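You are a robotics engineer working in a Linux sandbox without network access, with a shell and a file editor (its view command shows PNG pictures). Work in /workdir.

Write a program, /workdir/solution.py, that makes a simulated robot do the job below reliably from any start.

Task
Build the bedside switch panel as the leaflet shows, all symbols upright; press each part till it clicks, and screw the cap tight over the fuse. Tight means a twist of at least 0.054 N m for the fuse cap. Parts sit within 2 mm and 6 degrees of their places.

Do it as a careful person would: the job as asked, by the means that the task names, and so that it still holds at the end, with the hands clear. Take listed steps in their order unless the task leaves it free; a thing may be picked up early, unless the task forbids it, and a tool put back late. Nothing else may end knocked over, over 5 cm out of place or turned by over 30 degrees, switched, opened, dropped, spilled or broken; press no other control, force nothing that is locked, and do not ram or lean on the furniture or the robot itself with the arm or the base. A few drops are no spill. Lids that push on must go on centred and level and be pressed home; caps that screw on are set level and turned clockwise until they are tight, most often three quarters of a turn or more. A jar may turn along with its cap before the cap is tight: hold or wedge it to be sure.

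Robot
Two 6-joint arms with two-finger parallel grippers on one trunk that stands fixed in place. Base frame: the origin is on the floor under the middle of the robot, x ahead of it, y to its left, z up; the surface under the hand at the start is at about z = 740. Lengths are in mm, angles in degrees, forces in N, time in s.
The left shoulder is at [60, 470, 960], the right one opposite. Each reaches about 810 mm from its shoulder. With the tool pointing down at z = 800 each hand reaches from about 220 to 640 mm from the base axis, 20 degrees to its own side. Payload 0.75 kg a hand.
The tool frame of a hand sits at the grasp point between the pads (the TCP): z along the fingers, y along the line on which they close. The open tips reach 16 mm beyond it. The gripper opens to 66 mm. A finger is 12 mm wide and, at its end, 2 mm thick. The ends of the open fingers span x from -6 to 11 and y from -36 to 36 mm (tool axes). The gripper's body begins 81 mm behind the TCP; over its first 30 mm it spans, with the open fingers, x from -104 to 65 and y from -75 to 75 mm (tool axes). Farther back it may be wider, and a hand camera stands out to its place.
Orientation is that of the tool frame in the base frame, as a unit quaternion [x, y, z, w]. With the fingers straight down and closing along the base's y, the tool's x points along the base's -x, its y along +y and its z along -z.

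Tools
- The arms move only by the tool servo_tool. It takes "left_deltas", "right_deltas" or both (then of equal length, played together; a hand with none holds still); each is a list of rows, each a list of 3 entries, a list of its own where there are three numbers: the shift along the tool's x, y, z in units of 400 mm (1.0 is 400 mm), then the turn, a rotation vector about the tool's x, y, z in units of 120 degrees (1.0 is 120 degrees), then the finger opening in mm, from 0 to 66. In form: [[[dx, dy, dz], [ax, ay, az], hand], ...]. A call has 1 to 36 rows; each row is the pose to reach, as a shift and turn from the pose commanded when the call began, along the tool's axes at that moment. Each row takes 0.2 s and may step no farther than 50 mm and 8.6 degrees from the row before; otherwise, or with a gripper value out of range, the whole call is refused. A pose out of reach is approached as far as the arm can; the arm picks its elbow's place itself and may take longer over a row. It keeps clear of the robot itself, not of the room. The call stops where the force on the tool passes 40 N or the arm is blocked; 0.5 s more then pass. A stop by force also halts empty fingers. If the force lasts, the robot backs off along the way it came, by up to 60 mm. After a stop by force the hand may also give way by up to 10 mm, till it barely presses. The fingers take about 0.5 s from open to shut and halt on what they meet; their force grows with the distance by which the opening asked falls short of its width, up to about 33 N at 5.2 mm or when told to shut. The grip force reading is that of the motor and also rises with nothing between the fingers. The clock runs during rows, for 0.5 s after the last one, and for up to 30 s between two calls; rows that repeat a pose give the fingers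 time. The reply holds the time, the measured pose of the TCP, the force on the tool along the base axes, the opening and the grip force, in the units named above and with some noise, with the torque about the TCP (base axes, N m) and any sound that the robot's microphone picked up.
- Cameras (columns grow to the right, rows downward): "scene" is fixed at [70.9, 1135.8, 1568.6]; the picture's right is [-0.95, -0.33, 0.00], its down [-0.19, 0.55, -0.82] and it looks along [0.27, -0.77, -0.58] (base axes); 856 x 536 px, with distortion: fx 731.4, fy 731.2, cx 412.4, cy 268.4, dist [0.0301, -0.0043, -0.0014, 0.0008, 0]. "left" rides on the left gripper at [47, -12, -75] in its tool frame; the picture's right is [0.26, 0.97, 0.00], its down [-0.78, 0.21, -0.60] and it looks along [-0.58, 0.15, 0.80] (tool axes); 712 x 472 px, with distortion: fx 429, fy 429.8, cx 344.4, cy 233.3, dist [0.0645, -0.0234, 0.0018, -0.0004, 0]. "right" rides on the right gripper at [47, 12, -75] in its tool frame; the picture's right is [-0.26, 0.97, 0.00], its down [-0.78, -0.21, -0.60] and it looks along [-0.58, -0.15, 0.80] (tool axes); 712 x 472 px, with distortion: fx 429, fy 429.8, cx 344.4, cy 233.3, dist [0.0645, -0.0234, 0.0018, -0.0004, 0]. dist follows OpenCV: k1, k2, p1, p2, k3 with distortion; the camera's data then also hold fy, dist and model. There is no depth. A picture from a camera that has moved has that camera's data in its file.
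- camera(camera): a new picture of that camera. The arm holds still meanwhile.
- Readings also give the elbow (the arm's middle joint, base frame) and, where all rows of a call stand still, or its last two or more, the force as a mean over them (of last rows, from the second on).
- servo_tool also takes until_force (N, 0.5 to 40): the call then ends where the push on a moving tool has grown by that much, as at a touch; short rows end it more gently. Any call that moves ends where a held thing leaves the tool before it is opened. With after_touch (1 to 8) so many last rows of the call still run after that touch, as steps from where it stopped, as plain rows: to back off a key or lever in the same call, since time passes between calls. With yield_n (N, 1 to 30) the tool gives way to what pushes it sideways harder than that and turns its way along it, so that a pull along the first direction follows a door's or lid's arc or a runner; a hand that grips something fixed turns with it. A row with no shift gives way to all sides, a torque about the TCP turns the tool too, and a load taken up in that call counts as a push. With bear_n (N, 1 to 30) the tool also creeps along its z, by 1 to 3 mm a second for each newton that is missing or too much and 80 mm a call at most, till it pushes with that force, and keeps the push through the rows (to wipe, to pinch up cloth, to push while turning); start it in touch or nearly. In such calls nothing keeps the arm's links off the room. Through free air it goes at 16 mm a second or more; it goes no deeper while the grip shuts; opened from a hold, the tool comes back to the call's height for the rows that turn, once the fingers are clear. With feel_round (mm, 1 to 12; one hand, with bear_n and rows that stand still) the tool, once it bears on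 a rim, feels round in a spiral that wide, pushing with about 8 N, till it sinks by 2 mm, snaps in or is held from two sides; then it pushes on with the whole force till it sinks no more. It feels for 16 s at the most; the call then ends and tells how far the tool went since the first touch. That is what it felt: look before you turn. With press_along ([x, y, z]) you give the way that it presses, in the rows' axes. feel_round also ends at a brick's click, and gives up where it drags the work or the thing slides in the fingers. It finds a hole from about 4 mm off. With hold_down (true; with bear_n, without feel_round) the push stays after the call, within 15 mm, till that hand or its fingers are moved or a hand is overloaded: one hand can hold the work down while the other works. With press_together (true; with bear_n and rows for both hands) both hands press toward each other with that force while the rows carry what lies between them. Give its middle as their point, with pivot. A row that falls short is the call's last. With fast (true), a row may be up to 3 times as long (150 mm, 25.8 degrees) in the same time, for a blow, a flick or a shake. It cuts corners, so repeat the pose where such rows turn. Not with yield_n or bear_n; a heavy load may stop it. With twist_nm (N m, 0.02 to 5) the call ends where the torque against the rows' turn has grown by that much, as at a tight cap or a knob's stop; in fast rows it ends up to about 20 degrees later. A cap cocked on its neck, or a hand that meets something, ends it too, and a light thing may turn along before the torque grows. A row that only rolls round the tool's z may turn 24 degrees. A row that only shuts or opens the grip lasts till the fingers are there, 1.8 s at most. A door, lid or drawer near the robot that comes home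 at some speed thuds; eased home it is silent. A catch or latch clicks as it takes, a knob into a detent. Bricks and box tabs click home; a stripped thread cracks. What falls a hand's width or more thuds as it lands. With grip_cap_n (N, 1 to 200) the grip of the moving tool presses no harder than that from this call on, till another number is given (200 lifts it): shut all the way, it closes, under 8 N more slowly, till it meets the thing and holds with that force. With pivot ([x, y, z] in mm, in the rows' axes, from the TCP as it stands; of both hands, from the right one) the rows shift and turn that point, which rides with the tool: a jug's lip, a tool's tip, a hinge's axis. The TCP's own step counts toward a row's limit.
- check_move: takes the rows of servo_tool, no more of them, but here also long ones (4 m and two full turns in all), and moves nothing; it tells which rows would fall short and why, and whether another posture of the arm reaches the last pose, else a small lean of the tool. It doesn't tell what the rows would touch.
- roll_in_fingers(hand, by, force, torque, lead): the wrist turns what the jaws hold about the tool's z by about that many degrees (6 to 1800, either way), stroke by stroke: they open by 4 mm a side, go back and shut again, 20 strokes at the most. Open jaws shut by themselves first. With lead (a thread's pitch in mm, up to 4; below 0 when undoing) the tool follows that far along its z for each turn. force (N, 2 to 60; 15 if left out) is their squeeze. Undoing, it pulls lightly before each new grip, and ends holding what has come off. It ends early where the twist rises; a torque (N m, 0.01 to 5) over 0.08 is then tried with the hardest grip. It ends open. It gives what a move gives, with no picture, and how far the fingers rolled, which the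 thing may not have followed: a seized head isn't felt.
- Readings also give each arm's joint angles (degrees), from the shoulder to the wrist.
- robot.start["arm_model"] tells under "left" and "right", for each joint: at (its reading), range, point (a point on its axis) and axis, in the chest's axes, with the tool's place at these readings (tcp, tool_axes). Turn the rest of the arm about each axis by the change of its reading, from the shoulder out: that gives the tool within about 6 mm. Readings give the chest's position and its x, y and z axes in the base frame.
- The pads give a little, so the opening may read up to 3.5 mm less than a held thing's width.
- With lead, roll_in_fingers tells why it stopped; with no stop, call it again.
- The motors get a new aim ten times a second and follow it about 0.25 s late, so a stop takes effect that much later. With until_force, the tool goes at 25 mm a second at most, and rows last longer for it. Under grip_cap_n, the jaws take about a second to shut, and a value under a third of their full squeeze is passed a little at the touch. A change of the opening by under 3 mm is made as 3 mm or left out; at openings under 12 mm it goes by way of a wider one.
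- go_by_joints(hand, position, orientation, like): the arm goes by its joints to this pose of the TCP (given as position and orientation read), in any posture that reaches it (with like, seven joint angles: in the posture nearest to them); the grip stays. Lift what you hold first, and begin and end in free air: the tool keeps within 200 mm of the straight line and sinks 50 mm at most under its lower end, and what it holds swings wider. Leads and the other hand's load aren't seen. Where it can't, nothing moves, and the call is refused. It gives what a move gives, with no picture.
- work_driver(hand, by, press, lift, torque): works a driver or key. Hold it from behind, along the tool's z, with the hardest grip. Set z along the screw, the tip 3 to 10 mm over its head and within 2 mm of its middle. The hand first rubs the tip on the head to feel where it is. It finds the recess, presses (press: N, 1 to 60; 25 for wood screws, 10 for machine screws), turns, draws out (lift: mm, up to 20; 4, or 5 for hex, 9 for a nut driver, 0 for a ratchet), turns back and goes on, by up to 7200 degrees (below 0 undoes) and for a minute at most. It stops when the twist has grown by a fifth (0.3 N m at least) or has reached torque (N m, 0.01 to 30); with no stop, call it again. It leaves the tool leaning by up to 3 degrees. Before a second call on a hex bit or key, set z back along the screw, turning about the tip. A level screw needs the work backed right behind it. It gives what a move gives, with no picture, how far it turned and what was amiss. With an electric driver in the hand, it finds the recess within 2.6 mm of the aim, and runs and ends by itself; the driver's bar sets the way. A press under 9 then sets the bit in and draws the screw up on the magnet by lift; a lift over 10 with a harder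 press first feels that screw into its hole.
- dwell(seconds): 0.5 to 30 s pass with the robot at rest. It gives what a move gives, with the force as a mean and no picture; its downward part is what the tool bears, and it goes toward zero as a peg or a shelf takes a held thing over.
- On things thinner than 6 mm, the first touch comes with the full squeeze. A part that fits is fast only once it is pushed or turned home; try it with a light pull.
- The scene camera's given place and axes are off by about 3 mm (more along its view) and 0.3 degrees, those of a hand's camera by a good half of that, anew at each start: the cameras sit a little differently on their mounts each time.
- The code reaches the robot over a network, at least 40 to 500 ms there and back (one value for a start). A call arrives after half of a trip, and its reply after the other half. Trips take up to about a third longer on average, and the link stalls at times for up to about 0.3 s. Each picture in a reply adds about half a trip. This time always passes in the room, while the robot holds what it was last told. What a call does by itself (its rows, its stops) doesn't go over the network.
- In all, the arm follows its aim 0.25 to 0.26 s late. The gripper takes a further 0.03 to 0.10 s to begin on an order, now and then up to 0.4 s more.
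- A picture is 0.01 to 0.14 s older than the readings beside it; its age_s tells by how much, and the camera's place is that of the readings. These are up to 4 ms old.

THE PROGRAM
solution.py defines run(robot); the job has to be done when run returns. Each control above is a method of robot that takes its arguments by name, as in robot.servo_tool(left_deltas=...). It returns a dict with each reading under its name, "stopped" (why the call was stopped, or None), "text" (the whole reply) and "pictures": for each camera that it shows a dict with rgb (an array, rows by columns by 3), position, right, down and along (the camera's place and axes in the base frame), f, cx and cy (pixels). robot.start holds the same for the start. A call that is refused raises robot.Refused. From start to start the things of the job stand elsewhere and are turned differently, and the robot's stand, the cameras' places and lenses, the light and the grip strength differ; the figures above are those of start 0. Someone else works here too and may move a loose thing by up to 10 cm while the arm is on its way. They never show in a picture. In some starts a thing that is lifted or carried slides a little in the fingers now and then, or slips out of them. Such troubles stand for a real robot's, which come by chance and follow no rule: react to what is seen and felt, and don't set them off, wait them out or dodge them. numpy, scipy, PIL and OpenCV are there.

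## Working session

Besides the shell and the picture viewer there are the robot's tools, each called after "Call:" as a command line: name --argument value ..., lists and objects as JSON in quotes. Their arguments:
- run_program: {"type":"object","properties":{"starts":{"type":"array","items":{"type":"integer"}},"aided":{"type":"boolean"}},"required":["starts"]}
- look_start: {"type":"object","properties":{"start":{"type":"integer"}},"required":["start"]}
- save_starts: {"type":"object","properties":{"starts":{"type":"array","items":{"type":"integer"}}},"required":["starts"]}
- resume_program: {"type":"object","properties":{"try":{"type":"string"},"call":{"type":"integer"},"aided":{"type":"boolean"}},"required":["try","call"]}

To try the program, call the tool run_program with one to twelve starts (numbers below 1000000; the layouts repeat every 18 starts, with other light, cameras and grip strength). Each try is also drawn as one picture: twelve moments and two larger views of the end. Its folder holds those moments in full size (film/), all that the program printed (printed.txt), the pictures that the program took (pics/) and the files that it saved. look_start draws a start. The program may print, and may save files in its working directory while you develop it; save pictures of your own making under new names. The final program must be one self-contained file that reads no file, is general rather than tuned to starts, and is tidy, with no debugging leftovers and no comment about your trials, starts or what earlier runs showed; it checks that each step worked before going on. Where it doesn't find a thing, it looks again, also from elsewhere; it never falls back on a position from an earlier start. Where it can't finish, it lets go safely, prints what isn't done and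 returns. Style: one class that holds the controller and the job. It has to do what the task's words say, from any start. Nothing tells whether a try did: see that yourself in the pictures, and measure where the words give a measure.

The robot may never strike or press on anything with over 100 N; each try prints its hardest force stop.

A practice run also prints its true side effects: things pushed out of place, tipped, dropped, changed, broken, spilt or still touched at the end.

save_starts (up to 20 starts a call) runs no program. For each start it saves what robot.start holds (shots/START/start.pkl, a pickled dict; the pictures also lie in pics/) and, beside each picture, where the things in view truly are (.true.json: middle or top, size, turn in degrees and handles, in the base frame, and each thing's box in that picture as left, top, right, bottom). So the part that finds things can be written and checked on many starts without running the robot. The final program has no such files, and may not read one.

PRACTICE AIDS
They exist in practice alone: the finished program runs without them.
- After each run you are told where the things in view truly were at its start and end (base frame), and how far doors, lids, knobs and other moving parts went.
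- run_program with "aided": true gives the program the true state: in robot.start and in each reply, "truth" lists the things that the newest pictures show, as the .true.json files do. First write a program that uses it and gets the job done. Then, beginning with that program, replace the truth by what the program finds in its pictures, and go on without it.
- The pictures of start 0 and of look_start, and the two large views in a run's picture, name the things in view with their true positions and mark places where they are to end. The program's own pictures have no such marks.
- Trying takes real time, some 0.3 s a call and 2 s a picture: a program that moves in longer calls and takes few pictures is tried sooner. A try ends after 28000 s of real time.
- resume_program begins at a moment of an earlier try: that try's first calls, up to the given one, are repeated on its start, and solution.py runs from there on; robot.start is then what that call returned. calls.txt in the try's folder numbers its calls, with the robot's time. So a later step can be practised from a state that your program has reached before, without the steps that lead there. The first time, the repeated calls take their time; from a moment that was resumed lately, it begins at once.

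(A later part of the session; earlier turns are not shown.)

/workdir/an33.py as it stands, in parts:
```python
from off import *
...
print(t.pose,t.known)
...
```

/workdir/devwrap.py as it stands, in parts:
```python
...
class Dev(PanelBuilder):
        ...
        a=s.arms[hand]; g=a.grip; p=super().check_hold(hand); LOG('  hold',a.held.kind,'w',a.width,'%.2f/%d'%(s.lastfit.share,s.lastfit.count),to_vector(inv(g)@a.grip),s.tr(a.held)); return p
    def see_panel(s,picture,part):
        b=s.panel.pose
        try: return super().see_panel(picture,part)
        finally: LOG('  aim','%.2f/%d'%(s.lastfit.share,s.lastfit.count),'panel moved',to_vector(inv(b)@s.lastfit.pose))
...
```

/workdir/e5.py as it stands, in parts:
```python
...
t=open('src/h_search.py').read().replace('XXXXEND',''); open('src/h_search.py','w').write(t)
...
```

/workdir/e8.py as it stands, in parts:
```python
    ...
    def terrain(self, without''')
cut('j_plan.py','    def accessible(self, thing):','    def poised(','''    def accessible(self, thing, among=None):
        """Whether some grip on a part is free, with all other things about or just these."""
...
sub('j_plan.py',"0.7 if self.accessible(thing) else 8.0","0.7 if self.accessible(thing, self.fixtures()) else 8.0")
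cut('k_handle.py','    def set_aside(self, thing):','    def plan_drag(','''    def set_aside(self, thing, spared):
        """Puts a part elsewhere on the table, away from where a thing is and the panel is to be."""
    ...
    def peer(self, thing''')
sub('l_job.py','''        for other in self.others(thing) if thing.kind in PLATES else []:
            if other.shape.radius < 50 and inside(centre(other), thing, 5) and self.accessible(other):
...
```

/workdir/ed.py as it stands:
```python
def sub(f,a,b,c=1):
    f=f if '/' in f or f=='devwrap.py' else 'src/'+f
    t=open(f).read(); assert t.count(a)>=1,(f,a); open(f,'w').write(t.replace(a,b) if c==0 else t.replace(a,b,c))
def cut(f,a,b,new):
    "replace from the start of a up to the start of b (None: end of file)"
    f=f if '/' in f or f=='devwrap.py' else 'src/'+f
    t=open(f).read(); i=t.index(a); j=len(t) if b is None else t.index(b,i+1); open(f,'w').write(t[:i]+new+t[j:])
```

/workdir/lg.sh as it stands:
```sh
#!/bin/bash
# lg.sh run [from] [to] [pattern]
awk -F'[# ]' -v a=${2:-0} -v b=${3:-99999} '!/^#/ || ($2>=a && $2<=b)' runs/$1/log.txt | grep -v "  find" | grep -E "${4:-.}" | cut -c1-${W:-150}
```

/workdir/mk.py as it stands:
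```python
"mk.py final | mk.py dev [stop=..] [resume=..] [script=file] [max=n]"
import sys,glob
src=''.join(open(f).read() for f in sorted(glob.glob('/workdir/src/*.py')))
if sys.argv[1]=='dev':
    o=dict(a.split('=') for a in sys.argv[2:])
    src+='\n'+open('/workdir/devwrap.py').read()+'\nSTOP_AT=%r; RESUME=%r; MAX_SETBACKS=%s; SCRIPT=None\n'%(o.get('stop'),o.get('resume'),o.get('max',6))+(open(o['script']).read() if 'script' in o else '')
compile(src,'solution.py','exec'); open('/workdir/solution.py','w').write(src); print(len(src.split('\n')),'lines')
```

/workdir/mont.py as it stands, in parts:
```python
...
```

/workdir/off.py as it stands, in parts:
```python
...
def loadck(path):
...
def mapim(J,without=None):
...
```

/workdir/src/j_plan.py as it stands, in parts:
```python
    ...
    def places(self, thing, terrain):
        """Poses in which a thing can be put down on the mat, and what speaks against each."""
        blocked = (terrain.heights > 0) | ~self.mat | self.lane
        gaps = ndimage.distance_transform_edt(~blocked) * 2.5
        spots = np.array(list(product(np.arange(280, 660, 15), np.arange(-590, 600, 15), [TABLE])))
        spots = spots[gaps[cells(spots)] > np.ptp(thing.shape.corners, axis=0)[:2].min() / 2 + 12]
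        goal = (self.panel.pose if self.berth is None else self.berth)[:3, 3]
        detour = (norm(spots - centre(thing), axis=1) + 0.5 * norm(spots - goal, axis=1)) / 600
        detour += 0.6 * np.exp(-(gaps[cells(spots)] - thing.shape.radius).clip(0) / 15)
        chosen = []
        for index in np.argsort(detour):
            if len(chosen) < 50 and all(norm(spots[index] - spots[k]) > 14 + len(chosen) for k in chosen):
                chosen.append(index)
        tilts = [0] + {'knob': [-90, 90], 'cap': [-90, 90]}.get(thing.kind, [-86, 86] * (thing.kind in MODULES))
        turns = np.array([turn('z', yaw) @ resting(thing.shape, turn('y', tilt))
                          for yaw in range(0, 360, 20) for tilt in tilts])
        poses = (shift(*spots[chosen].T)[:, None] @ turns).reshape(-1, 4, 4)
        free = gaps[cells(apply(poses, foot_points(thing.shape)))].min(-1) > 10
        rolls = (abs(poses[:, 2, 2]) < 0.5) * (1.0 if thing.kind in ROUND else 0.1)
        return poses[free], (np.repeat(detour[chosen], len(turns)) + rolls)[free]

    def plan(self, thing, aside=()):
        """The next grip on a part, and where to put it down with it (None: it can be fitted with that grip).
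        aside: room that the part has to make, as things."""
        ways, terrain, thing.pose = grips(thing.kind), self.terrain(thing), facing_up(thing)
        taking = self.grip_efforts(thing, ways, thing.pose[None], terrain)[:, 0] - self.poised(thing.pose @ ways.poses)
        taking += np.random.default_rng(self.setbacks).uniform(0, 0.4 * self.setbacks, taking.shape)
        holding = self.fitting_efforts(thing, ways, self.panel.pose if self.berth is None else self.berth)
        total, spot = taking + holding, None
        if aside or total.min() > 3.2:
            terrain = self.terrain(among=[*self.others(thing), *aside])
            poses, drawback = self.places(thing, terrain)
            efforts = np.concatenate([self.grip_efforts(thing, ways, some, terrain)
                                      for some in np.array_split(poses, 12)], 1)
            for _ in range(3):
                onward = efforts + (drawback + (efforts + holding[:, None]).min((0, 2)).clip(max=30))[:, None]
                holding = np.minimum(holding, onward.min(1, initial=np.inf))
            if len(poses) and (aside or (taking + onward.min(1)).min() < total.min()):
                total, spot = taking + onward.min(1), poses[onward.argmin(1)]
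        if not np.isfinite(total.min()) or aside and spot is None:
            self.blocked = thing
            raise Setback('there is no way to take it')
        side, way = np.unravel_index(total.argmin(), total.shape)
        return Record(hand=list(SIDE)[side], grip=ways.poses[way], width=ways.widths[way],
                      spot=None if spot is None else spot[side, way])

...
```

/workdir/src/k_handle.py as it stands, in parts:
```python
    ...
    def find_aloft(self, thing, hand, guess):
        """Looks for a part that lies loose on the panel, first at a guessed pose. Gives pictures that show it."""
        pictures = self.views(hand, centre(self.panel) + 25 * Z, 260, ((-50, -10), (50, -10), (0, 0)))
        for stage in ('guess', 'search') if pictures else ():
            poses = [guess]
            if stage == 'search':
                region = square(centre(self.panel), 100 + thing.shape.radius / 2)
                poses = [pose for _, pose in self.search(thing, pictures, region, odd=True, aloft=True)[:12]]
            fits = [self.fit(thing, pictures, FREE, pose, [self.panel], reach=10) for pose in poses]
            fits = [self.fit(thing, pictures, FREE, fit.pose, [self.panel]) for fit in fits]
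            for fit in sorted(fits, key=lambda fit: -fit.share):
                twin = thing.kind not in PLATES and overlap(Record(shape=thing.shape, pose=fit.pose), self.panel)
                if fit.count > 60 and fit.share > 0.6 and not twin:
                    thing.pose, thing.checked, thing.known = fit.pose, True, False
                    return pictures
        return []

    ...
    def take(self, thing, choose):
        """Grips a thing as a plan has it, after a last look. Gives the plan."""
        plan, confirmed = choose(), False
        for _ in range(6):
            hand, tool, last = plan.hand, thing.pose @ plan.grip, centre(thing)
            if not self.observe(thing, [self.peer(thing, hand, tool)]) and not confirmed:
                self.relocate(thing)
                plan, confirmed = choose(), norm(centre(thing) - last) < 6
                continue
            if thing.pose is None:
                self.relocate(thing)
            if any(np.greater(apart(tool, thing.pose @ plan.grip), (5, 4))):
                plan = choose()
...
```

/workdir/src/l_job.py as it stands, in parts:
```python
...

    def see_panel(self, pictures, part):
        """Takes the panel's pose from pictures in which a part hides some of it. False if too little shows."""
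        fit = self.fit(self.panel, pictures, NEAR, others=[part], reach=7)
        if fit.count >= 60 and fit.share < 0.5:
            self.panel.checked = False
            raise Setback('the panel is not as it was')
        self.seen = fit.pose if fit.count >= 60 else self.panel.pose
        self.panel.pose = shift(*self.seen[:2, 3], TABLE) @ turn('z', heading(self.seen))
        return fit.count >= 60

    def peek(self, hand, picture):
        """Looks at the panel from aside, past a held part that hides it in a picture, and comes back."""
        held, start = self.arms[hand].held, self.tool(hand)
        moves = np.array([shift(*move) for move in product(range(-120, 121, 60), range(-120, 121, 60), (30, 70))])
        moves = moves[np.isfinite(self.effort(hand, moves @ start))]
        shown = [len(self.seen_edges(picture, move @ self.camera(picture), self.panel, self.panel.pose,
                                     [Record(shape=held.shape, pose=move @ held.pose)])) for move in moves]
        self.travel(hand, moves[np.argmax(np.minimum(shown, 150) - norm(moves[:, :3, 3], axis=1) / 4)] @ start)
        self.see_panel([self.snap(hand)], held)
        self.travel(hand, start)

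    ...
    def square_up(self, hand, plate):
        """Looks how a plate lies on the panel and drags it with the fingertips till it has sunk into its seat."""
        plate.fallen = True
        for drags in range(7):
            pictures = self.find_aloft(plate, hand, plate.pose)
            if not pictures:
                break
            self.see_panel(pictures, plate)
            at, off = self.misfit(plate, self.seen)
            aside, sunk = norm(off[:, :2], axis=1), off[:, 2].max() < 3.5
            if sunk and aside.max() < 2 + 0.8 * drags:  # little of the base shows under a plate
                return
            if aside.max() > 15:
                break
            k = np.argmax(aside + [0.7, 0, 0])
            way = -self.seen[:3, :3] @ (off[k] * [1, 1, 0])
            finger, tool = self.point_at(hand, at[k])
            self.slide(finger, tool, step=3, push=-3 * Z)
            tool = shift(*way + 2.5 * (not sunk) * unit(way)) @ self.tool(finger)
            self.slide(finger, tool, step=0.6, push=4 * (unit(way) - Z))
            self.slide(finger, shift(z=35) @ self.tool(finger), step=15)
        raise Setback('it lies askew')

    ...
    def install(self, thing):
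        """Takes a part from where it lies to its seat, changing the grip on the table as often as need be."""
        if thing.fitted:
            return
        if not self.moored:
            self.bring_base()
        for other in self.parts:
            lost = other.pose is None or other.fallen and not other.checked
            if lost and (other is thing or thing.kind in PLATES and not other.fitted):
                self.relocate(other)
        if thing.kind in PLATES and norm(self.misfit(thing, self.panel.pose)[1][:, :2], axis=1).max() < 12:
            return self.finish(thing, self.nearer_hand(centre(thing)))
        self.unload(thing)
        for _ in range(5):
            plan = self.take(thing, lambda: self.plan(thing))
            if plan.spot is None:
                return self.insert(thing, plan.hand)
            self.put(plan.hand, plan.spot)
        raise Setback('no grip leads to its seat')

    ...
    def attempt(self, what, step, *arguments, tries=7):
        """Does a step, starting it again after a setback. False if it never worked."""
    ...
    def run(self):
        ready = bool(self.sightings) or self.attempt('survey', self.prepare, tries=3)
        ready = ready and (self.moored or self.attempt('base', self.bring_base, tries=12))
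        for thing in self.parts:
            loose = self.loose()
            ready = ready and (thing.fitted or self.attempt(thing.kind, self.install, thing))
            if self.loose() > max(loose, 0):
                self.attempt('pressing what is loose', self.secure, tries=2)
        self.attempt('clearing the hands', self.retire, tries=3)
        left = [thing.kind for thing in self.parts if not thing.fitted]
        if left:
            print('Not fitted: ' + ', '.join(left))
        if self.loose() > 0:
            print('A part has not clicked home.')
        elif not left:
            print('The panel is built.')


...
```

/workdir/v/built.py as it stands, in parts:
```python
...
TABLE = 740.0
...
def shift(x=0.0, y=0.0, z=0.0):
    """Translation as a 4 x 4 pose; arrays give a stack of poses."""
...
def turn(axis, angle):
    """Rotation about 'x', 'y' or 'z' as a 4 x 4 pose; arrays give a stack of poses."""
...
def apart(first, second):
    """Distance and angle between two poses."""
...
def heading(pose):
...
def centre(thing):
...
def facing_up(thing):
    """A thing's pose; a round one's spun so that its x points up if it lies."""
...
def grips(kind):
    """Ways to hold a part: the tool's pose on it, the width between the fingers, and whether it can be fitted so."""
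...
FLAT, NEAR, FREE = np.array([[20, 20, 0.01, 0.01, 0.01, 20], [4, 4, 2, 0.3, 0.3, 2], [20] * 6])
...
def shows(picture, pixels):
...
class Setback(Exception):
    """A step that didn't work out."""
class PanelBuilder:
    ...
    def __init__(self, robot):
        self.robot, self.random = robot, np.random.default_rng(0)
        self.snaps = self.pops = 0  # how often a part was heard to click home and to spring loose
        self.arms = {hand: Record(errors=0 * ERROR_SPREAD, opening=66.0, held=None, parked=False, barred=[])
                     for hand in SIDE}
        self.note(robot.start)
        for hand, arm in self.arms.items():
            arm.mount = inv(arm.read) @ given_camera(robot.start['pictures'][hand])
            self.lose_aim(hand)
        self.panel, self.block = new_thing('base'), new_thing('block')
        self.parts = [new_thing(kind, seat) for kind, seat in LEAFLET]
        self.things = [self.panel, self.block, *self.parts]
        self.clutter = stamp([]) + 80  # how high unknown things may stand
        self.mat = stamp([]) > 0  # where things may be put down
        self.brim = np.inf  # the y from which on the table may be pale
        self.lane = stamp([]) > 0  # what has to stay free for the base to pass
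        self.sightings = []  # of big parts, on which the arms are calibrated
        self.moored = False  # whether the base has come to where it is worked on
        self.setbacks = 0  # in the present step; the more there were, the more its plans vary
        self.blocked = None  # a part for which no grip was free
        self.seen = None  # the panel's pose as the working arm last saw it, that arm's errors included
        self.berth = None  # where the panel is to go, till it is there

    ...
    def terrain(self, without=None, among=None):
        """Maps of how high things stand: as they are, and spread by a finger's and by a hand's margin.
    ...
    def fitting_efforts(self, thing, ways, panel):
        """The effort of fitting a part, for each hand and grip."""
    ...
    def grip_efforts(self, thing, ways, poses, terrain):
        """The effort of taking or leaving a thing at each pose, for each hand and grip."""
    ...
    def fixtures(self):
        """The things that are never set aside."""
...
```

```bash
cd /workdir; python3 sm.py 070; grep -n "SETBACK" runs/070_start29/log.txt | head -5; W=170 ./lg.sh 070_start29 150 260 | head -70; cat off.py
```

```text
070_start18:  surve@0 base@67++++ frame@157 inser@167(21) light@180++ inser@211(28p) light@239+ inser@258(24p) lamp@287++ inser@319(19) cooli@334+ inser@356(20) regul@374 inser@380(18) socke@397 inser@405(25) charg@425++ inser@454(27) priva@472+ inser@491() house@508+ inser@529(26p) holde@558+ inser@578(33p) cover@604 inser@614(19p) fuse@664 inser@671 cap@686 inser@692 turn@699 knob@831 inser@838[STOP@867][STOP@875][STOP@884][STOP@892][STOP@899] press@900(23p) clear@912 end@917 end@917 ['real 1660 sim 1406']
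070_start23:  surve@0 base@67++++++ frame@187 inser@193(23) light@210+ inser@230(18) light@247++ inser@278(24) lamp@295+ inser@315(20) cooli@331+ inser@352(19) regul@370 inser@378(23) socke@397 inser@405(28p) charg@433 inser@441(23) priva@456++ inser@488(28) house@505+ inser@525(22) holde@542++ inser@572[!the panel is not as it was@574]+ inser@597(20) cover@618+ inser@637(20p) fuse@662 inser@669 cap@684 inser@690 turn@697 knob@829 inser@835(14) clear@848 end@852 end@852 ['real 1663 sim 1398']
070_start29:  surve@0 base@68+++ frame@150 inser@159[!the panel is not as it was@182][gone base@230][gone base@272][!it is nowhere to be seen@272][gone base@314][gone base@356][!it is nowhere to be seen@356][gone base@398][gone base@440][!it is nowhere to be seen@440][gone base@482][gone base@524][!it is nowhere to be seen@524][gone base@566][gone base@608][!it is nowhere to be seen@608][gone base@650][gone base@692][!it is nowhere to be seen@692] clear@692[gone base@734][gone base@776][!it is nowhere to be seen@776][gone base@818][gone base@860][!it is nowhere to be seen@860][gone base@902][gone base@944][!it is nowhere to be seen@944] end@944 end@944 ['real 1638 sim 1474']
070_start32:  surve@0 base@65++++[gone base@174]++ frame@240 inser@247(17p) light@274 inser@281(19) light@295++ inser@327(21) lamp@343 inser@351(22) cooli@366++++[!no grip leads to its seat@437]+++++[!no grip leads to its seat@506]+++++[!no grip leads to its seat@574]+++++[!no grip leads to its seat@637]+++++[!no grip leads to its seat@703]+++++[!no grip leads to its seat@770]+++++[!no grip leads to its seat@837] clear@837 end@839 end@839 ['real 1480 sim 1330']
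62:#182 !! SETBACK <run_path>.Setback: the panel is not as it was
67:#272 !! SETBACK <run_path>.Setback: it is nowhere to be seen
72:#356 !! SETBACK <run_path>.Setback: it is nowhere to be seen
77:#440 !! SETBACK <run_path>.Setback: it is nowhere to be seen
82:#524 !! SETBACK <run_path>.Setback: it is nowhere to be seen
#150 calibrate 6 share 1.00 ['[435.7 46.9 0.0] y-178.5 t0.0']
#150 ==== frame real 471 sim 309
#150   plan frame left lean 0 q [18.0 55.0 59.0 3.0 63.0 110.0] -> None 0.0s
#153   observe frame True 0.88/372 [583.6 303.7 0.0] y-88.0 t0.0  moved 0.2 0.0 | true frame d=[-9.4 5.7 0.5] y-88 t0 z740.0
#159 ==== insert frame real 484 sim 327
#161   hold frame w 28.4 0.88/212 [-0.8 0.1 0.7 0.3 -0.2 0.1] | true frame d=[-7.9 3.9 -0.1] y-179 t0 z807.0
#161   aim 0.59/32 panel moved [0.7 -0.3 0.4 0.0 -0.0 -0.3]
#163   aim 0.79/132 panel moved [-0.5 -0.0 -0.3 -0.0 0.1 0.1]
#165     slide push 0.0 miss [-2.0 -1.7 -2.4] F [-7.1 7.9 1.2] w 28.4
#166     slide push 0.0 miss [0.8 -3.7 -0.1] F [8.0 -8.0 -3.4] w 28.4
#167     slide push 0.0 miss [0.6 -0.2 -1.4] F [11.1 -13.7 -3.7] w 28.4
#168     slide push 0.0 miss [0.3 -0.4 1.5] F [-2.4 3.6 2.7] w 28.4
#169     slide push 2.0 miss [-0.2 0.1 2.0] F [-9.1 9.7 3.0] w 28.4
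#170     slide push 7.0 miss [0.2 -0.6 1.4] F [-4.4 6.3 9.8] w 28.4
#171     slide push 12.0 miss [0.4 -0.6 1.4] F [6.2 -7.6 8.6] w 28.4
#172     slide push 17.0 miss [0.2 -0.5 1.3] F [8.3 -10.0 13.7] w 28.4
#173     slide push 22.0 miss [0.0 -0.3 0.8] F [0.7 -0.4 24.8] w 28.4
#182   aloft frame True 0.84/1456 off [0.3 0.1 1.6 -0.1 -0.1 -0.1] | true frame d=[-8.1 3.8 0.1] y-179 t0 z788.0
#182   aim 0.48/109 panel moved [-4.5 1.6 0.1 -0.0 0.0 0.8]
#182 !! SETBACK <run_path>.Setback: the panel is not as it was
#230   observe base False 0.57/105 [436.3 46.8 0.0] y-178.5 t0.0  moved 0.0 0.0 | true base d=[-7.7 4.3 0.0] y-179 t0 z740.0
"offline helpers"
import sys,pickle,time,glob,json
import numpy as np
W='/workdir/'
def build(extra=''):
    fs=sorted(glob.glob(W+'src/*.py')); out=''
    for f in fs:
        t=open(f).read()
        if t.startswith('    #') and 'class PanelBuilder' not in out: out+='\nclass PanelBuilder:\n'
        out+=t
    return out
exec(compile(build(),'built','exec'))
open(W+'v/built.py','w').write(build())
np.set_printoptions(suppress=True,linewidth=200,precision=2)
from mont import mont
NAME={'switch panel base':'base','grid frame':'frame','cover plate':'cover','fuse block':'block','light switch':'light','lamp switch':'lamp','cooling switch':'cooling','privacy switch':'privacy','housekeeping switch':'housekeeping','charger module':'charger','socket module':'socket','fuse holder':'holder','fan regulator':'regulator','regulator knob':'knob','fuse cap':'cap','fuse':'fuse'}
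def pose_of(t):
    k=NAME[t['name']]; c=SHAPES[k].corners
    R=turn('z',t['yaw'])@turn('y',-t['tilt'])
    return shift(*t['centre'])@R@shift(z=-t['size'][2]/2) if t['tilt']>10 else shift(*t['centre'][:2],t['foot_top_z'][0])@R
def true_things(i):
    import truth as T
    ts=T.truth(i%18)
    for f in glob.glob(W+'runs/011_start%d/log.pkl'%(i%18)):
        for e in pickle.load(open(f,'rb')):
            for t in e['truth']:
                if not any(o['name']==t['name'] and norm(np.subtract(o['centre'],t['centre']))<15 for o in ts): ts.append(t)
    return [Record(kind=NAME[t['name']],pose=pose_of(t),t=t) for t in ts if t['name'] in NAME]
def draw(J,p,things,cam=None,s=1):
    cam=J.camera(p) if cam is None else cam
    im=cv2.resize(np.clip(p.rgb[...,::-1],0,255).astype(np.uint8),None,fx=s,fy=s,interpolation=cv2.INTER_CUBIC).copy()
    for t in things:
        i=J.seen_edges(p,cam,t,t.pose,[])
        for u in project(p,cam,apply(t.pose,t.shape.points[i])): cv2.circle(im,tuple(np.round(((u+.5)*s-.5)*16).astype(int)),10,(255,0,255),-1,cv2.LINE_AA,4)
    c,_=cv2.findContours(cv2.resize(p.mask,None,fx=s,fy=s).astype(np.uint8),cv2.RETR_LIST,cv2.CHAIN_APPROX_SIMPLE); cv2.drawContours(im,c,-1,(0,255,255))
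    return im
def survey(i,run='011'):
    start=pickle.load(open(W+f'shots/{i}/start.pkl','rb')); J=PanelBuilder(Record(start=start)); ps=[]
    for e in pickle.load(open(W+f'runs/{run}_start{i}/log.pkl','rb')):
        J.note(e['r']); ps.append(J.develop(e['h'],dict(e['pic'],rgb=cv2.imread(W+f'runs/{run}_start{i}/'+e['file'])[...,::-1])))
    return J,ps,start
COL={'mat':(60,110,60),'dark':(90,40,90),'black':(40,40,40),'slate':(200,140,110),'grey':(170,170,170),'steel':(200,200,120),'white':(255,255,255),'gold':(0,140,200),'wood':(130,180,230),'brown':(30,60,130),'red':(0,0,255),'yellow':(0,255,255),'green':(0,255,0),'blue':(255,0,0)}
def classes(p):
    L=np.array([likeness(p.tone,c) for c in COL]); k=L.argmax(0); m=L.max(0)[...,None]
    return np.uint8((np.array(list(COL.values()))[k]*m+(1-m)*[255,0,255])*p.mask[...,None])

def loadck(path):
    J=PanelBuilder.__new__(PanelBuilder); vars(J).update(pickle.load(open(W+'runs/'+path,'rb'))); pad(J); return J
def pad(J):
    for a in J.arms.values():
        if len(a.errors)==16: a.errors=np.insert(a.errors,10,[0,0])
def loadpic(run,n,J=None,own=True):
    """picture n of a run; with own, J's arms/things are set as at that time"""
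    e=pickle.load(open(W+f'runs/{run}/d/{n:04d}.pkl','rb'))
    if J is None: J=PanelBuilder.__new__(PanelBuilder); own=True
    if own:
        J.things=[Record(shape=SHAPES[t.kind],**vars(t)) for t in e['things']]; J.panel,J.block,*J.parts=J.things
        J.arms=e['arms']; pad(J)
        for a in J.arms.values(): a.held=J.things[a.held] if isinstance(a.held,int) and not isinstance(a.held,bool) else None
    else: J.arms[e['hand']].width=e['arms'][e['hand']].width
    p=J.develop(e['hand'],dict(e['shot'],rgb=cv2.imread(W+f'runs/{run}/d/{n:04d}.png')[...,::-1])); p.n=n; p.truth=e['truth']
    return J,p
def picnums(run): return sorted(int(f[-8:-4]) for f in glob.glob(W+f'runs/{run}/d/*.png'))
def rebuild(J):
    """panel shape with the fitted parts"""
    for t in J.parts:
        if t.fitted: J.join(t,t.seat)
    for h,a in J.arms.items():
        if a.held is not None: a.held.pose=J.tool(h)@inv(a.grip)
def drawfit(J,p,t,pose,others=(),s=2,im=None,col=(255,0,255)):
    cam=J.camera(p)
    if im is None: im=cv2.resize(np.clip(p.rgb[...,::-1],0,255).astype(np.uint8),None,fx=s,fy=s,interpolation=cv2.INTER_CUBIC).copy()
    i=J.seen_edges(p,cam,t,pose,others)
    for u in project(p,cam,apply(pose,t.shape.points[i])): cv2.circle(im,tuple(np.round(((u+.5)*s-.5)*16).astype(int)),20,col,-1,cv2.LINE_AA,4)
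    return im
def mapim(J,without=None):
    T=J.terrain(without); h=T.heights; im=cv2.applyColorMap(np.uint8(np.clip(h*3,0,255)),cv2.COLORMAP_JET); im[h==0]=(60,60,60); im[(h==0)&J.mat]=(60,110,60)
    im=im[:270,60:-60][::-1,::-1]; return cv2.resize(im,None,fx=2,fy=2,interpolation=cv2.INTER_NEAREST)
```

```bash
cd /workdir; cp -r src src_bak_070; python3 - <<'E'
from ed import *
cut('l_job.py','    def see_panel','    def peek','''    def see_panel(self, pictures, part, strict=True):
        """Takes the panel's pose from pictures in which a part hides some of it. False if too little shows."""
        fit = self.fit(self.panel, pictures, NEAR, others=[part], reach=7)
        shown = fit.count >= 60 and fit.share >= 0.5
        if strict and fit.count >= 60 and not shown:
            self.panel.checked = False
            raise Setback('the panel is not as it was')
        self.seen = fit.pose if shown else self.panel.pose
        self.panel.pose = shift(*self.seen[:2, 3], TABLE) @ turn('z', heading(self.seen))
        return shown

''')
sub('l_job.py',"            self.see_panel(pictures, plate)\n","            self.see_panel(pictures, plate, strict=False)\n")
sub('k_handle.py',"260, ((-50, -10), (50, -10), (0, 0)))","260, ((-60, 20), (60, 20), (0, -10)))")
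sub('l_job.py',"        self.attempt('clearing the hands'","        self.moored = False\n        self.attempt('clearing the hands'")
sub('l_job.py',"        for _ in range(5):\n            plan = self.take(thing, lambda: self.plan(thing))","        for _ in range(10):\n            plan = self.take(thing, lambda: self.plan(thing))")
sub('j_plan.py',"            for _ in range(3):\n                onward","            for _ in range(6):\n                onward")
sub('j_plan.py',"""        chosen = []
        for index in np.argsort(detour):""","""        chosen, noise = [], np.random.default_rng(self.setbacks).uniform(0, 0.1 * self.setbacks, len(spots))
        for index in np.argsort(detour + noise):""")
sub('j_plan.py',"""        rolls = (abs(poses[:, 2, 2])""","""        free &= np.greater(np.transpose(apart(thing.pose, poses)), (20, 15)).any(1)
        rolls = (abs(poses[:, 2, 2])""")
sub('devwrap.py',"def see_panel(s,picture,part):","def see_panel(s,picture,part,**k):")
sub('devwrap.py',"super().see_panel(picture,part)","super().see_panel(picture,part,**k)")
E
python3 an33.py 2>&1 | tail -22; W=170 ./lg.sh 070_start32 366 440 | head -50
```

```text
[[  0.07   0.    -1.   522.38]
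 [  0.     1.     0.   145.79]
 [  1.     0.     0.07 749.45]
 [  0.     0.     0.     1.  ]] False
[[  0.03   0.87  -0.5  558.65]
 [ -0.06   0.5    0.86  55.01]
 [  1.     0.     0.07 749.45]
 [  0.     0.     0.     1.  ]]
[[-0.42  0.   -0.91  9.97]
 [ 0.    1.    0.   -0.  ]
 [ 0.91 -0.   -0.42 27.65]
 [ 0.    0.    0.    1.  ]]
now [(np.int64(0), np.int64(24), np.float64(1.49)), (np.int64(0), np.int64(26), np.float64(1.45)), (np.int64(0), np.int64(28), np.float64(1.45))]
spot [(np.int64(0), np.int64(16), np.float64(2.52)), (np.int64(0), np.int64(20), np.float64(2.05)), (np.int64(0), np.int64(22), np.float64(2.09)), (np.int64(0), np.int64(24), np.float64(1.75))]
[(np.int64(0), np.int64(7), np.float64(1.16)), (np.int64(0), np.int64(9), np.float64(1.16)), (np.int64(0), np.int64(11), np.float64(0.94)), (np.int64(0), np.int64(13), np.float64(0.94)), (np.int64(1), np.int64(0), np.float64(0.49)), (np.int64(1), np.int64(1), np.float64(0.49)), (np.int64(1), np.int64(2), np.float64(0.28)), (np.int64(1), np.int64(3), np.float64(1.44)), (np.int64(1), np.int64(4), np.float64(0.28)), (np.int64(1), np.int64(5), np.float64(1.44)), (np.int64(1), np.int64(6), np.float64(0.31)), (np.int64(1), np.int64(8), np.float64(0.31)), (np.int64(1), np.int64(10), np.float64(0.62)), (np.int64(1), np.int64(12), np.float64(0.62))]
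2549
0 [32.2 32.7 32.7  4.6 32.4 32.5 32.5  4.9 32.3 31.8 31.8 32.3 31.9 31.8 31.8 31.8 31.8 32.3]
1 [ 8.1 10.  32.7  4.6  8.4 32.5 32.5  4.9 32.3 31.8 31.8 32.3 31.9 31.8 31.8 31.8 31.8 32.3]
2 [ 8.1 10.  13.5  4.6  8.4 14.8 32.5  4.9 32.3 14.8 31.8 15.1 31.9 31.8 31.8 31.8 31.8 32.3]
3 [ 8.1 10.  13.5  4.6  8.4 14.8 18.3  4.9 18.6 14.8 18.2 15.1 31.9 18.1 31.8 18.1 31.8 19.7]
4 [ 8.1 10.  13.5  4.6  8.4 14.8 18.3  4.9 18.6 14.8 18.2 15.1 21.7 18.1 21.6 18.1 23.5 19.7]
#366 ==== cooling real 860 sim 688
#366   plan cooling left lean 0 q [31.0 51.0 67.0 -1.0 62.0 142.0] -> [522.3 145.0 9.5] y-0.0 t86.0 2.2s
#369   observe cooling True 0.55/132 [529.6 180.3 9.5] y-67.8 t86.0  moved 1.6 0.3 | true cooling d=[-1.9 3.4 -0.3] y-68 t86 z739.0
#377   hold cooling w 43.9 0.19/105 [-0.4 -0.3 -0.2 -0.4 0.2 -0.7] | true cooling d=[-1.1 2.7 0.1] y0 t86 z760.0
#380     slide push 0.0 miss [-0.9 0.7 0.1] F [-1.5 1.4 4.0] w 43.9
#382 ==== take cooling real 893 sim 724
#382   plan cooling left lean 0 q [37.0 54.0 61.0 -1.0 65.0 -143.0] -> [522.3 145.0 9.5] y-0.0 t86.0 1.8s
#384   observe cooling True 0.54/132 [520.6 145.8 9.5] y0.2 t86.0  moved 0.9 0.2 | true cooling d=[-1.7 2.8 -0.3] y0 t86 z739.0
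#392   hold cooling w 43.9 0.20/111 [-1.0 -0.2 1.7 0.1 0.1 -0.1] | true cooling d=[-1.8 3.5 -0.9] y-4 t86 z761.0
#394     slide push 0.0 miss [0.0 0.8 1.3] F [-3.9 3.7 5.6] w 43.9
#396 ==== take cooling real 910 sim 742
#396   plan cooling left lean 0 q [37.0 54.0 61.0 -1.0 65.0 -143.0] -> [522.3 145.0 9.5] y-0.0 t86.0 1.8s
#398   observe cooling True 0.55/133 [521.5 145.5 9.5] y-0.1 t86.0  moved 0.9 0.1 | true cooling d=[-1.8 2.5 -0.3] y0 t86 z739.0
#405   hold cooling w 43.9 0.18/106 [-0.7 0.3 -0.0 1.1 0.0 0.6] | true cooling d=[-1.3 3.4 -0.5] y-2 t86 z761.0
#407     slide push 0.0 miss [1.6 -0.3 0.1] F [-8.2 5.6 1.9] w 43.9
#409 ==== take cooling real 928 sim 759
#409   plan cooling left lean 0 q [37.0 54.0 60.0 -1.0 66.0 -143.0] -> [522.3 145.0 9.5] y-0.0 t86.0 1.5s
#411   observe cooling True 0.54/132 [523.5 144.3 9.5] y0.1 t86.0  moved 0.5 0.1 | true cooling d=[-1.8 3.3 -0.3] y0 t86 z739.0
#417   hold cooling w 43.9 0.18/104 [0.9 0.5 0.1 1.0 0.8 -0.1] | true cooling d=[-1.8 3.3 -0.2] y-10 t85 z759.0
#420     slide push 0.0 miss [0.9 -0.2 0.3] F [-5.4 4.7 2.5] w 43.9
#422 ==== take cooling real 946 sim 777
#422   plan cooling left lean 0 q [37.0 54.0 60.0 -1.0 65.0 -143.0] -> [522.3 145.0 9.5] y-0.0 t86.0 1.4s
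#424   observe cooling True 0.54/133 [524.3 144.6 9.5] y-0.3 t86.0  moved 1.2 0.3 | true cooling d=[-2.0 3.7 -0.3] y0 t86 z739.0
#433   hold cooling w 43.9 0.14/110 [1.4 0.8 -0.0 0.4 1.2 0.6] | true cooling d=[-2.1 2.7 -0.5] y3 t86 z760.0
#435     slide push 0.0 miss [-0.7 0.0 0.4] F [-5.8 4.0 1.7] w 43.9
#437 !! SETBACK <run_path>.Setback: no grip leads to its seat
#437 ==== take cooling real 964 sim 796
#437   plan cooling left lean 0 q [37.0 54.0 61.0 -1.0 65.0 -143.0] -> [522.3 145.0 9.5] y-0.0 t86.0 1.6s
#439   observe cooling True 0.56/132 [522.8 144.3 9.5] y0.3 t86.0  moved 1.5 0.3 | true cooling d=[-1.5 3.2 -0.3] y0 t86 z739.0
```

```bash
cd /workdir; python3 mk.py dev max=14; awk 'length>120' src/*.py | wc -l
```

```text
2172 lines
0
```

Call:
run_program --starts '[29,32,34,35]' --aided true

```text
start 29: the program ran to its end; ended at 914 s after 537 calls; force stops 0; side effects: none; picture: runs/071_start29/film.png
truly, at the start (base frame, mm): switch panel base middle [491.0, 46.0, 766.0], turned -179.0 degrees; fuse middle [390.0, -258.0, 756.0], turned -90.0 degrees; grid frame middle [593.0, 298.0, 745.0], turned -88.0 degrees; light switch middle [363.0, 410.0, 751.0], turned -63.0 degrees; light switch middle [292.0, -164.0, 751.0], turned 110.0 degrees; lamp switch middle [349.0, 181.0, 751.0], turned 20.0 degrees; cooling switch middle [351.0, -87.0, 751.0], turned -23.0 degrees; fan regulator middle [401.0, -158.0, 761.0], turned 7.0 degrees; socket module middle [342.0, 341.0, 755.0], turned -6.0 degrees; charger module middle [421.0, 217.0, 751.0], turned 120.0 degrees; privacy switch middle [346.0, 259.0, 751.0], turned -37.0 degrees; housekeeping switch middle [418.0, 304.0, 751.0], turned -148.0 degrees; fuse holder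 middle [300.0, 75.0, 751.0], turned 119.0 degrees; fuse cap middle [340.0, 7.0, 749.0], turned 150.0 degrees; cover plate middle [548.0, -187.0, 745.0], turned 80.0 degrees; regulator knob middle [298.0, -378.0, 747.0], turned 118.0 degrees
truly, at the end (base frame, mm): switch panel base middle [442.0, 41.0, 766.0], turned -179.0 degrees; fuse middle [390.0, -258.0, 756.0], turned -90.0 degrees; grid frame middle [442.0, 41.0, 793.0], turned -179.0 degrees; light switch middle [499.0, 8.0, 795.0], turned -179.0 degrees; light switch middle [477.0, 7.0, 795.0], turned -178.0 degrees; lamp switch middle [454.0, 7.0, 795.0], turned -178.0 degrees; cooling switch middle [432.0, 6.0, 795.0], turned -178.0 degrees; fan regulator middle [398.0, 5.0, 798.0], turned -178.0 degrees; socket module middle [486.0, 78.0, 793.0], turned -179.0 degrees; charger module middle [452.0, 77.0, 793.0], turned -179.0 degrees; privacy switch middle [346.0, 259.0, 751.0], turned -37.0 degrees; housekeeping switch middle [418.0, 304.0, 751.0], turned -148.0 degrees; fuse holder middle [300.0, 75.0, 751.0], turned 119.0 degrees; fuse cap middle [288.0, 8.0, 749.0], turned 152.0 degrees; cover plate middle [548.0, -187.0, 745.0], turned 80.0 degrees; vane middle [327.0, -532.0, 778.0], turned -90.0 degrees
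light there is no way to take it
privacy there is no way to take it
privacy there is no way to take it
privacy there is no way to take it
privacy there is no way to take it
privacy there is no way to take it
privacy there is no way to take it
privacy there is no way to take it
Not fitted: privacy, housekeeping, holder, cover, fuse, cap, knob

start 32: the program ran to its end; ended at 1864 s after 1098 calls; force stops 0; side effects: none; picture: runs/071_start32/film.png
truly, at the start (base frame, mm): switch panel base middle [610.0, -205.0, 766.0], turned -97.0 degrees; fuse middle [449.0, -564.0, 756.0], turned -115.0 degrees; grid frame middle [583.0, 40.0, 745.0], turned -83.0 degrees; light switch middle [337.0, 29.0, 751.0], turned 136.0 degrees; light switch middle [407.0, -370.0, 751.0], turned 140.0 degrees; lamp switch middle [390.0, -219.0, 751.0], turned 6.0 degrees; cooling switch middle [525.0, 193.0, 751.0], turned -68.0 degrees; fan regulator middle [357.0, -296.0, 761.0], turned -12.0 degrees; socket module middle [439.0, 194.0, 756.0], turned -153.0 degrees; charger module middle [433.0, -5.0, 751.0], turned 67.0 degrees; privacy switch middle [445.0, 70.0, 751.0], turned -123.0 degrees; housekeeping switch middle [308.0, -422.0, 751.0], turned 41.0 degrees; fuse holder middle [340.0, 132.0, 751.0], turned -75.0 degrees; fuse cap middle [621.0, -379.0, 759.0], turned -176.0 degrees; cover plate middle [614.0, -454.0, 745.0], turned -95.0 degrees; regulator knob middle [471.0, -342.0, 747.0], turned 63.0 degrees
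truly, at the end (base frame, mm): switch panel base middle [393.0, -30.0, 766.0], turned -92.0 degrees; fuse middle [356.0, -84.0, 811.0], turned -8.0 degrees; grid frame middle [393.0, -30.0, 793.0], turned -92.0 degrees; light switch middle [430.0, 25.0, 795.0], turned -92.0 degrees; light switch middle [429.0, 3.0, 795.0], turned -92.0 degrees; lamp switch middle [428.0, -20.0, 795.0], turned -93.0 degrees; cooling switch middle [428.0, -42.0, 795.0], turned -92.0 degrees; fan regulator middle [426.0, -76.0, 798.0], turned -92.0 degrees; socket module middle [360.0, 17.0, 793.0], turned -92.0 degrees; charger module middle [358.0, -17.0, 793.0], turned -92.0 degrees; privacy switch middle [358.0, -40.0, 795.0], turned -92.0 degrees; housekeeping switch middle [357.0, -62.0, 795.0], turned -92.0 degrees; fuse holder middle [356.0, -85.0, 795.0], turned -92.0 degrees; fuse cap middle [356.0, -85.0, 818.0], turned -15.0 degrees; cover plate middle [393.0, -30.0, 799.0], turned -92.0 degrees; regulator knob middle [426.0, -76.0, 816.0], turned -141.0 degrees
truly, parts that move: breakfast box inner wall turns from 90 (shut) to 0 (open) degrees: -0 at the start, -0 to -0 on the way, -0 at the end; breakfast box left front ear turns from 90 (shut) to 0 (open) degrees: -0 at the start, -0 to -0 on the way, -0 at the end; breakfast box left side turns from 90 (shut) to 0 (open) degrees: 0 at the start, 0 to 0 on the way, 0 at the end
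base the fingers missed it
base it slipped out of the fingers
light there is no way to take it
socket it does not go down
The panel is built.

start 34: the program ran to its end; ended at 1391 s after 860 calls; force stops 0; side effects: none; picture: runs/071_start34/film.png
truly, at the start (base frame, mm): switch panel base middle [517.0, 56.0, 766.0], turned -84.0 degrees; fuse middle [390.0, -258.0, 756.0], turned -90.0 degrees; grid frame middle [527.0, 326.0, 745.0], turned -98.0 degrees; light switch middle [284.0, 313.0, 751.0], turned -33.0 degrees; light switch middle [384.0, -186.0, 751.0], turned -147.0 degrees; lamp switch middle [351.0, 323.0, 751.0], turned -163.0 degrees; cooling switch middle [306.0, 122.0, 751.0], turned -121.0 degrees; fan regulator middle [353.0, -110.0, 761.0], turned -167.0 degrees; socket module middle [342.0, -11.0, 755.0], turned 57.0 degrees; charger module middle [452.0, -349.0, 751.0], turned 180.0 degrees; privacy switch middle [353.0, 387.0, 751.0], turned -101.0 degrees; housekeeping switch middle [284.0, -85.0, 751.0], turned 27.0 degrees; fuse holder middle [335.0, 219.0, 751.0], turned 74.0 degrees; fuse cap middle [331.0, -327.0, 749.0], turned 97.0 degrees; cover plate middle [514.0, -198.0, 745.0], turned -90.0 degrees; regulator knob middle [524.0, -310.0, 751.0], turned 3.0 degrees
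truly, at the end (base frame, mm): switch panel base middle [436.0, 36.0, 766.0], turned -90.0 degrees; grid frame middle [436.0, 36.0, 793.0], turned -90.0 degrees; light switch middle [471.0, 70.0, 795.0], turned -90.0 degrees; light switch middle [471.0, 93.0, 795.0], turned -89.0 degrees; lamp switch middle [471.0, 48.0, 795.0], turned -89.0 degrees; fan regulator middle [471.0, -9.0, 798.0], turned -90.0 degrees; socket module middle [401.0, 81.0, 793.0], turned -90.0 degrees; charger module middle [401.0, 47.0, 793.0], turned -90.0 degrees; privacy switch middle [401.0, 25.0, 795.0], turned -90.0 degrees; housekeeping switch middle [401.0, 2.0, 795.0], turned -90.0 degrees; fuse holder middle [401.0, -20.0, 795.0], turned -90.0 degrees; cover plate middle [436.0, 36.0, 799.0], turned -90.0 degrees; vane middle [327.0, -532.0, 778.0], turned -90.0 degrees; vane middle [327.0, -488.0, 778.0], turned -90.0 degrees; vane middle [407.0, -532.0, 778.0], turned -90.0 degrees; vane middle [407.0, -488.0, 778.0], turned -90.0 degrees
light there is no way to take it
The panel is built.

start 35: the program ran to its end; ended at 1688 s after 1016 calls; force stops 0; side effects: none; picture: runs/071_start35/film.png
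truly, at the start (base frame, mm): switch panel base middle [519.0, 149.0, 766.0], turned -95.0 degrees; fuse middle [380.0, -177.0, 756.0], turned -99.0 degrees; grid frame middle [601.0, 420.0, 745.0], turned -98.0 degrees; light switch middle [283.0, 357.0, 751.0], turned -59.0 degrees; light switch middle [371.0, 127.0, 751.0], turned -2.0 degrees; lamp switch middle [337.0, 192.0, 751.0], turned 163.0 degrees; cooling switch middle [295.0, 107.0, 751.0], turned -9.0 degrees; fan regulator middle [343.0, 24.0, 761.0], turned -126.0 degrees; socket module middle [437.0, 311.0, 755.0], turned 94.0 degrees; charger module middle [314.0, -271.0, 751.0], turned 119.0 degrees; privacy switch middle [331.0, 268.0, 751.0], turned 177.0 degrees; housekeeping switch middle [459.0, 443.0, 751.0], turned 56.0 degrees; fuse holder middle [367.0, 369.0, 751.0], turned 18.0 degrees; fuse cap middle [454.0, -125.0, 749.0], turned -177.0 degrees; cover plate middle [579.0, -92.0, 745.0], turned -95.0 degrees; regulator knob middle [334.0, -155.0, 757.0], turned 106.0 degrees
truly, at the end (base frame, mm): switch panel base middle [372.0, 55.0, 766.0], turned -96.0 degrees; grid frame middle [372.0, 55.0, 793.0], turned -97.0 degrees; light switch middle [411.0, 84.0, 795.0], turned -97.0 degrees; light switch middle [413.0, 107.0, 795.0], turned -97.0 degrees; fan regulator middle [402.0, 6.0, 798.0], turned -96.0 degrees; socket module middle [342.0, 103.0, 793.0], turned -96.0 degrees; charger module middle [339.0, 70.0, 793.0], turned -97.0 degrees; privacy switch middle [336.0, 47.0, 795.0], turned -96.0 degrees; housekeeping switch middle [333.0, 25.0, 795.0], turned -96.0 degrees; fuse holder middle [331.0, 3.0, 795.0], turned -97.0 degrees; fuse cap middle [331.0, 3.0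, 818.0], turned -85.0 degrees; cover plate middle [372.0, 55.0, 799.0], turned -97.0 degrees; vane middle [327.0, -432.0, 778.0], turned -90.0 degrees; vane middle [407.0, -432.0, 778.0], turned -90.0 degrees; vane middle [327.0, -388.0, 778.0], turned -90.0 degrees; vane middle [407.0, -388.0, 778.0], turned -90.0 degrees
light the fingers missed it
light the fingers missed it
light the fingers missed it
light there is no way to take it
light there is no way to take it
light there is no way to take it
charger there is no way to take it
The panel is built.
```

```bash
cd /workdir; python3 sm.py 071; grep FINAL runs/071*/log.txt; W=170 ./lg.sh 071_start29 440 540 | grep -v slide | head -60; cat an26.py
```

```text
071_start29:  surve@0 base@68+++ frame@150 inser@160(23) light@178++ inser@213(22) light@231[!there is no way to take it@231]++ inser@258(23) lamp@278+ inser@302(26) cooli@322+ inser@347(23) regul@366 inser@375(15) socke@391 inser@398(28p) charg@428++ inser@462(32p) priva@493[!there is no way to take it@493]+[!there is no way to take it@499]+[!there is no way to take it@505]+[!there is no way to take it@511]+[!there is no way to take it@517]+[!there is no way to take it@523]+[!there is no way to take it@529] end@537 end@537 ['real 1014 sim 914']
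071_start32:  surve@0 base@65[!the fingers missed it@73]+[gone knob@75]++++[STOP@143][!it slipped out of the finger@143]+++ frame@215+ inser@235(28p) light@261[!there is no way to take it@261]+++ inser@306(26) light@324+ inser@343(19p) lamp@369 inser@374(20) cooli@392+++++ inser@471(19) regul@488 inser@496(24p) socke@524 inser@534[!it does not go down@563]+ inser@586(30p) charg@613+ inser@633(30p) priva@660+++ inser@704(22) house@722++ inser@755(22) holde@770+++ inser@821(27) cover@838+ inser@859(27p) fuse@886 inser@894 cap@918 inser@926 turn@935 knob@1070 inser@1079(18) clear@1094 end@1098 end@1098 ['real 2063 sim 1864']
071_start34:  surve@0 base@67++++ frame@156 inser@162(23) light@178+++ inser@223(22) light@240[!there is no way to take it@240]+++ inser@275(22p) lamp@302++ inser@336(25) cooli@353++ inser@382(29) regul@401 inser@407(25) socke@425 inser@432(17) charg@449+ inser@467(23) priva@485++ inser@515(27) house@531++ inser@561(21) holde@578++ inser@607(19) cover@623 inser@631(24p) fuse@657 inser@663 cap@675 inser@682 turn@690 knob@824+ inser@841(20) clear@856 end@860 end@860 ['real 1594 sim 1391']
071_start35:  surve@0 base@67+++++++ frame@212 inser@222(28p) light@256+[!the fingers missed it@276]+[!the fingers missed it@283]+[!the fingers missed it@290]++ inser@312(25) light@329[!there is no way to take it@329]+[!there is no way to take it@335][gone light@341]+[!there is no way to take it@389]+++ inser@430(21) lamp@443+ inser@461(29p) cooli@491 inser@503(22) regul@520 inser@529(16) socke@546 inser@556(19) charg@572[!there is no way to take it@572]+++ inser@612(32p) priva@645+ inser@667(22) house@683+ inser@703(31p) holde@732+ inser@754(27p) cover@779 inser@788(32p) fuse@816 inser@824 cap@837 inser@846 turn@854 knob@990 inser@999(18) clear@1012 end@1016 end@1016 ['real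 1873 sim 1688']
runs/071_start32/log.txt:#1096 FINAL []
runs/071_start34/log.txt:#858 FINAL []
runs/071_start35/log.txt:#1014 FINAL []
#442 ==== take charger real 859 sim 750
#442   plan charger left lean 40 q [17.0 37.0 108.0 63.0 45.0 49.0] -> [415.0 205.0 0.0] y80.0 t0.0 1.7s
#444   observe charger True 0.85/104 [412.5 189.0 9.5] y-99.7 t86.0  moved 0.7 0.3 | true charger d=[-9.9 4.2 -0.5] y-100 t86 z739.0
#450   hold charger w 43.9 0.74/84 [0.1 0.6 -0.3 -0.3 -0.7 -0.4] | true charger d=[-8.9 3.4 -0.1] y80 t1 z761.0
#455 ==== take charger real 879 sim 772
#455   plan charger left lean 10 q [32.0 32.0 101.0 17.0 41.0 101.0] -> None 0.0s
#457   observe charger True 0.83/98 [415.2 205.1 0.0] y80.1 t0.0 known moved 0.4 0.1 | true charger d=[-9.8 4.1 -0.6] y80 t0 z740.0
#462 ==== insert charger real 887 sim 783
#465   hold charger w 43.9 0.80/87 [-0.0 -0.3 -0.2 -0.9 0.2 -0.5] | true charger d=[-8.8 4.5 0.3] y-179 t0 z820.0
#465   aim 0.81/465 panel moved [0.6 -0.8 0.3 -0.0 -0.0 0.2]
#491     heard: snap
#493    press_on [-11.2 -35.0 67.4] gap -0.5 8 0
#493 ==== privacy real 933 sim 825
#493 !! SETBACK <run_path>.Setback: there is no way to take it
#499   observe privacy True 0.78/529 [350.7 251.5 9.5] y-37.0 t86.0 known moved 0.3 0.3 | true privacy d=[-9.2 2.9 -0.3] y-37 t86 z739.0
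#499   hindrance of privacy None
#499 ==== take privacy real 945 sim 835
#499 !! SETBACK <run_path>.Setback: there is no way to take it
#505   observe privacy True 0.77/529 [350.8 251.6 9.5] y-36.9 t86.0 known moved 0.2 0.2 | true privacy d=[-9.1 3.0 -0.3] y-37 t86 z739.0
#505   hindrance of privacy None
#505 ==== take privacy real 956 sim 848
#505 !! SETBACK <run_path>.Setback: there is no way to take it
#511   observe privacy True 0.77/552 [350.7 251.5 9.5] y-37.3 t86.0 known moved 0.1 0.4 | true privacy d=[-9.0 2.9 -0.3] y-37 t86 z739.0
#511   hindrance of privacy None
#511 ==== take privacy real 968 sim 861
#511 !! SETBACK <run_path>.Setback: there is no way to take it
#517   observe privacy True 0.78/532 [350.7 251.4 9.5] y-37.1 t86.0 known moved 0.1 0.2 | true privacy d=[-9.1 2.8 -0.3] y-37 t86 z739.0
#517   hindrance of privacy None
#517 ==== take privacy real 979 sim 873
#517 !! SETBACK <run_path>.Setback: there is no way to take it
#523   observe privacy True 0.77/535 [350.7 251.4 9.5] y-37.1 t86.0 known moved 0.1 0.1 | true privacy d=[-9.1 2.8 -0.3] y-37 t86 z739.0
#523   hindrance of privacy None
#523 ==== take privacy real 990 sim 885
#523 !! SETBACK <run_path>.Setback: there is no way to take it
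#529   observe privacy True 0.75/568 [350.7 251.5 9.5] y-36.9 t86.0 known moved 0.1 0.2 | true privacy d=[-9.2 2.9 -0.3] y-37 t86 z739.0
#529   hindrance of privacy None
#529 ==== take privacy real 1000 sim 897
#529 !! SETBACK <run_path>.Setback: there is no way to take it
#535   observe privacy True 0.77/529 [350.6 251.4 9.5] y-36.9 t86.0 known moved 0.1 0.0 | true privacy d=[-9.2 2.8 -0.3] y-37 t86 z739.0
#535   hindrance of privacy None
#537 ==== end real 1014 sim 914
#537 cpu 180 rss 615
#537 ==== end real 1014 sim 914
from off import *
import sys
for ck in sys.argv[1:]:
    J=loadck(ck)
    print(ck,[(t.kind,None if t.pose is None else centre(t).round().astype(int).tolist()) for t in J.things])
cv2.imwrite('v/map.png',mapim(J))
```

```bash
cd /workdir; cat > an35.py <<'E'
from off import *
import sys
J=loadck(sys.argv[1]); t=[p for p in J.parts if p.kind==sys.argv[2] and not p.fitted][0]
print([(t.kind,None if t.pose is None else centre(t).round().astype(int).tolist()) for t in J.things if not t.fitted])
ways=grips(t.kind)
for name,among in (('all',None),('fixtures',[x for x in J.fixtures() if x is not t]),('none',[])):
    e=J.grip_efforts(t,ways,facing_up(t)[None],J.terrain(t,among))[:,0]; print(name,[(int(s),int(k),float(round(e[s,k],2))) for s,k in zip(*np.nonzero(np.isfinite(e)))])
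h=J.fitting_efforts(t,ways,J.panel.pose); print([(int(s),int(k),float(round(h[s,k],2))) for s,k in zip(*np.nonzero(np.isfinite(h)))])
cv2.imwrite('v/map.png',mapim(J,t))
E
python3 an35.py 071_start29/ck_529.pkl privacy
```

```text
[('base', [434, 46, 779]), ('block', [339, -255, 745]), ('privacy', [337, 262, 751]), ('housekeeping', [409, 308, 751]), ('holder', [291, 78, 751]), ('cover', [541, -182, 745]), ('fuse', [383, -255, 757]), ('cap', [280, 11, 750]), ('knob', [293, -376, 747])]
all []
fixtures []
none [(0, 32, 1.2)]
[(0, 0, 0.29), (0, 1, 0.29), (0, 2, 0.22), (0, 3, 0.6), (0, 4, 0.22), (0, 5, 0.6), (0, 6, 0.29), (0, 7, 1.58), (0, 8, 0.29), (0, 9, 1.58), (0, 10, 0.48), (0, 12, 0.48)]
```

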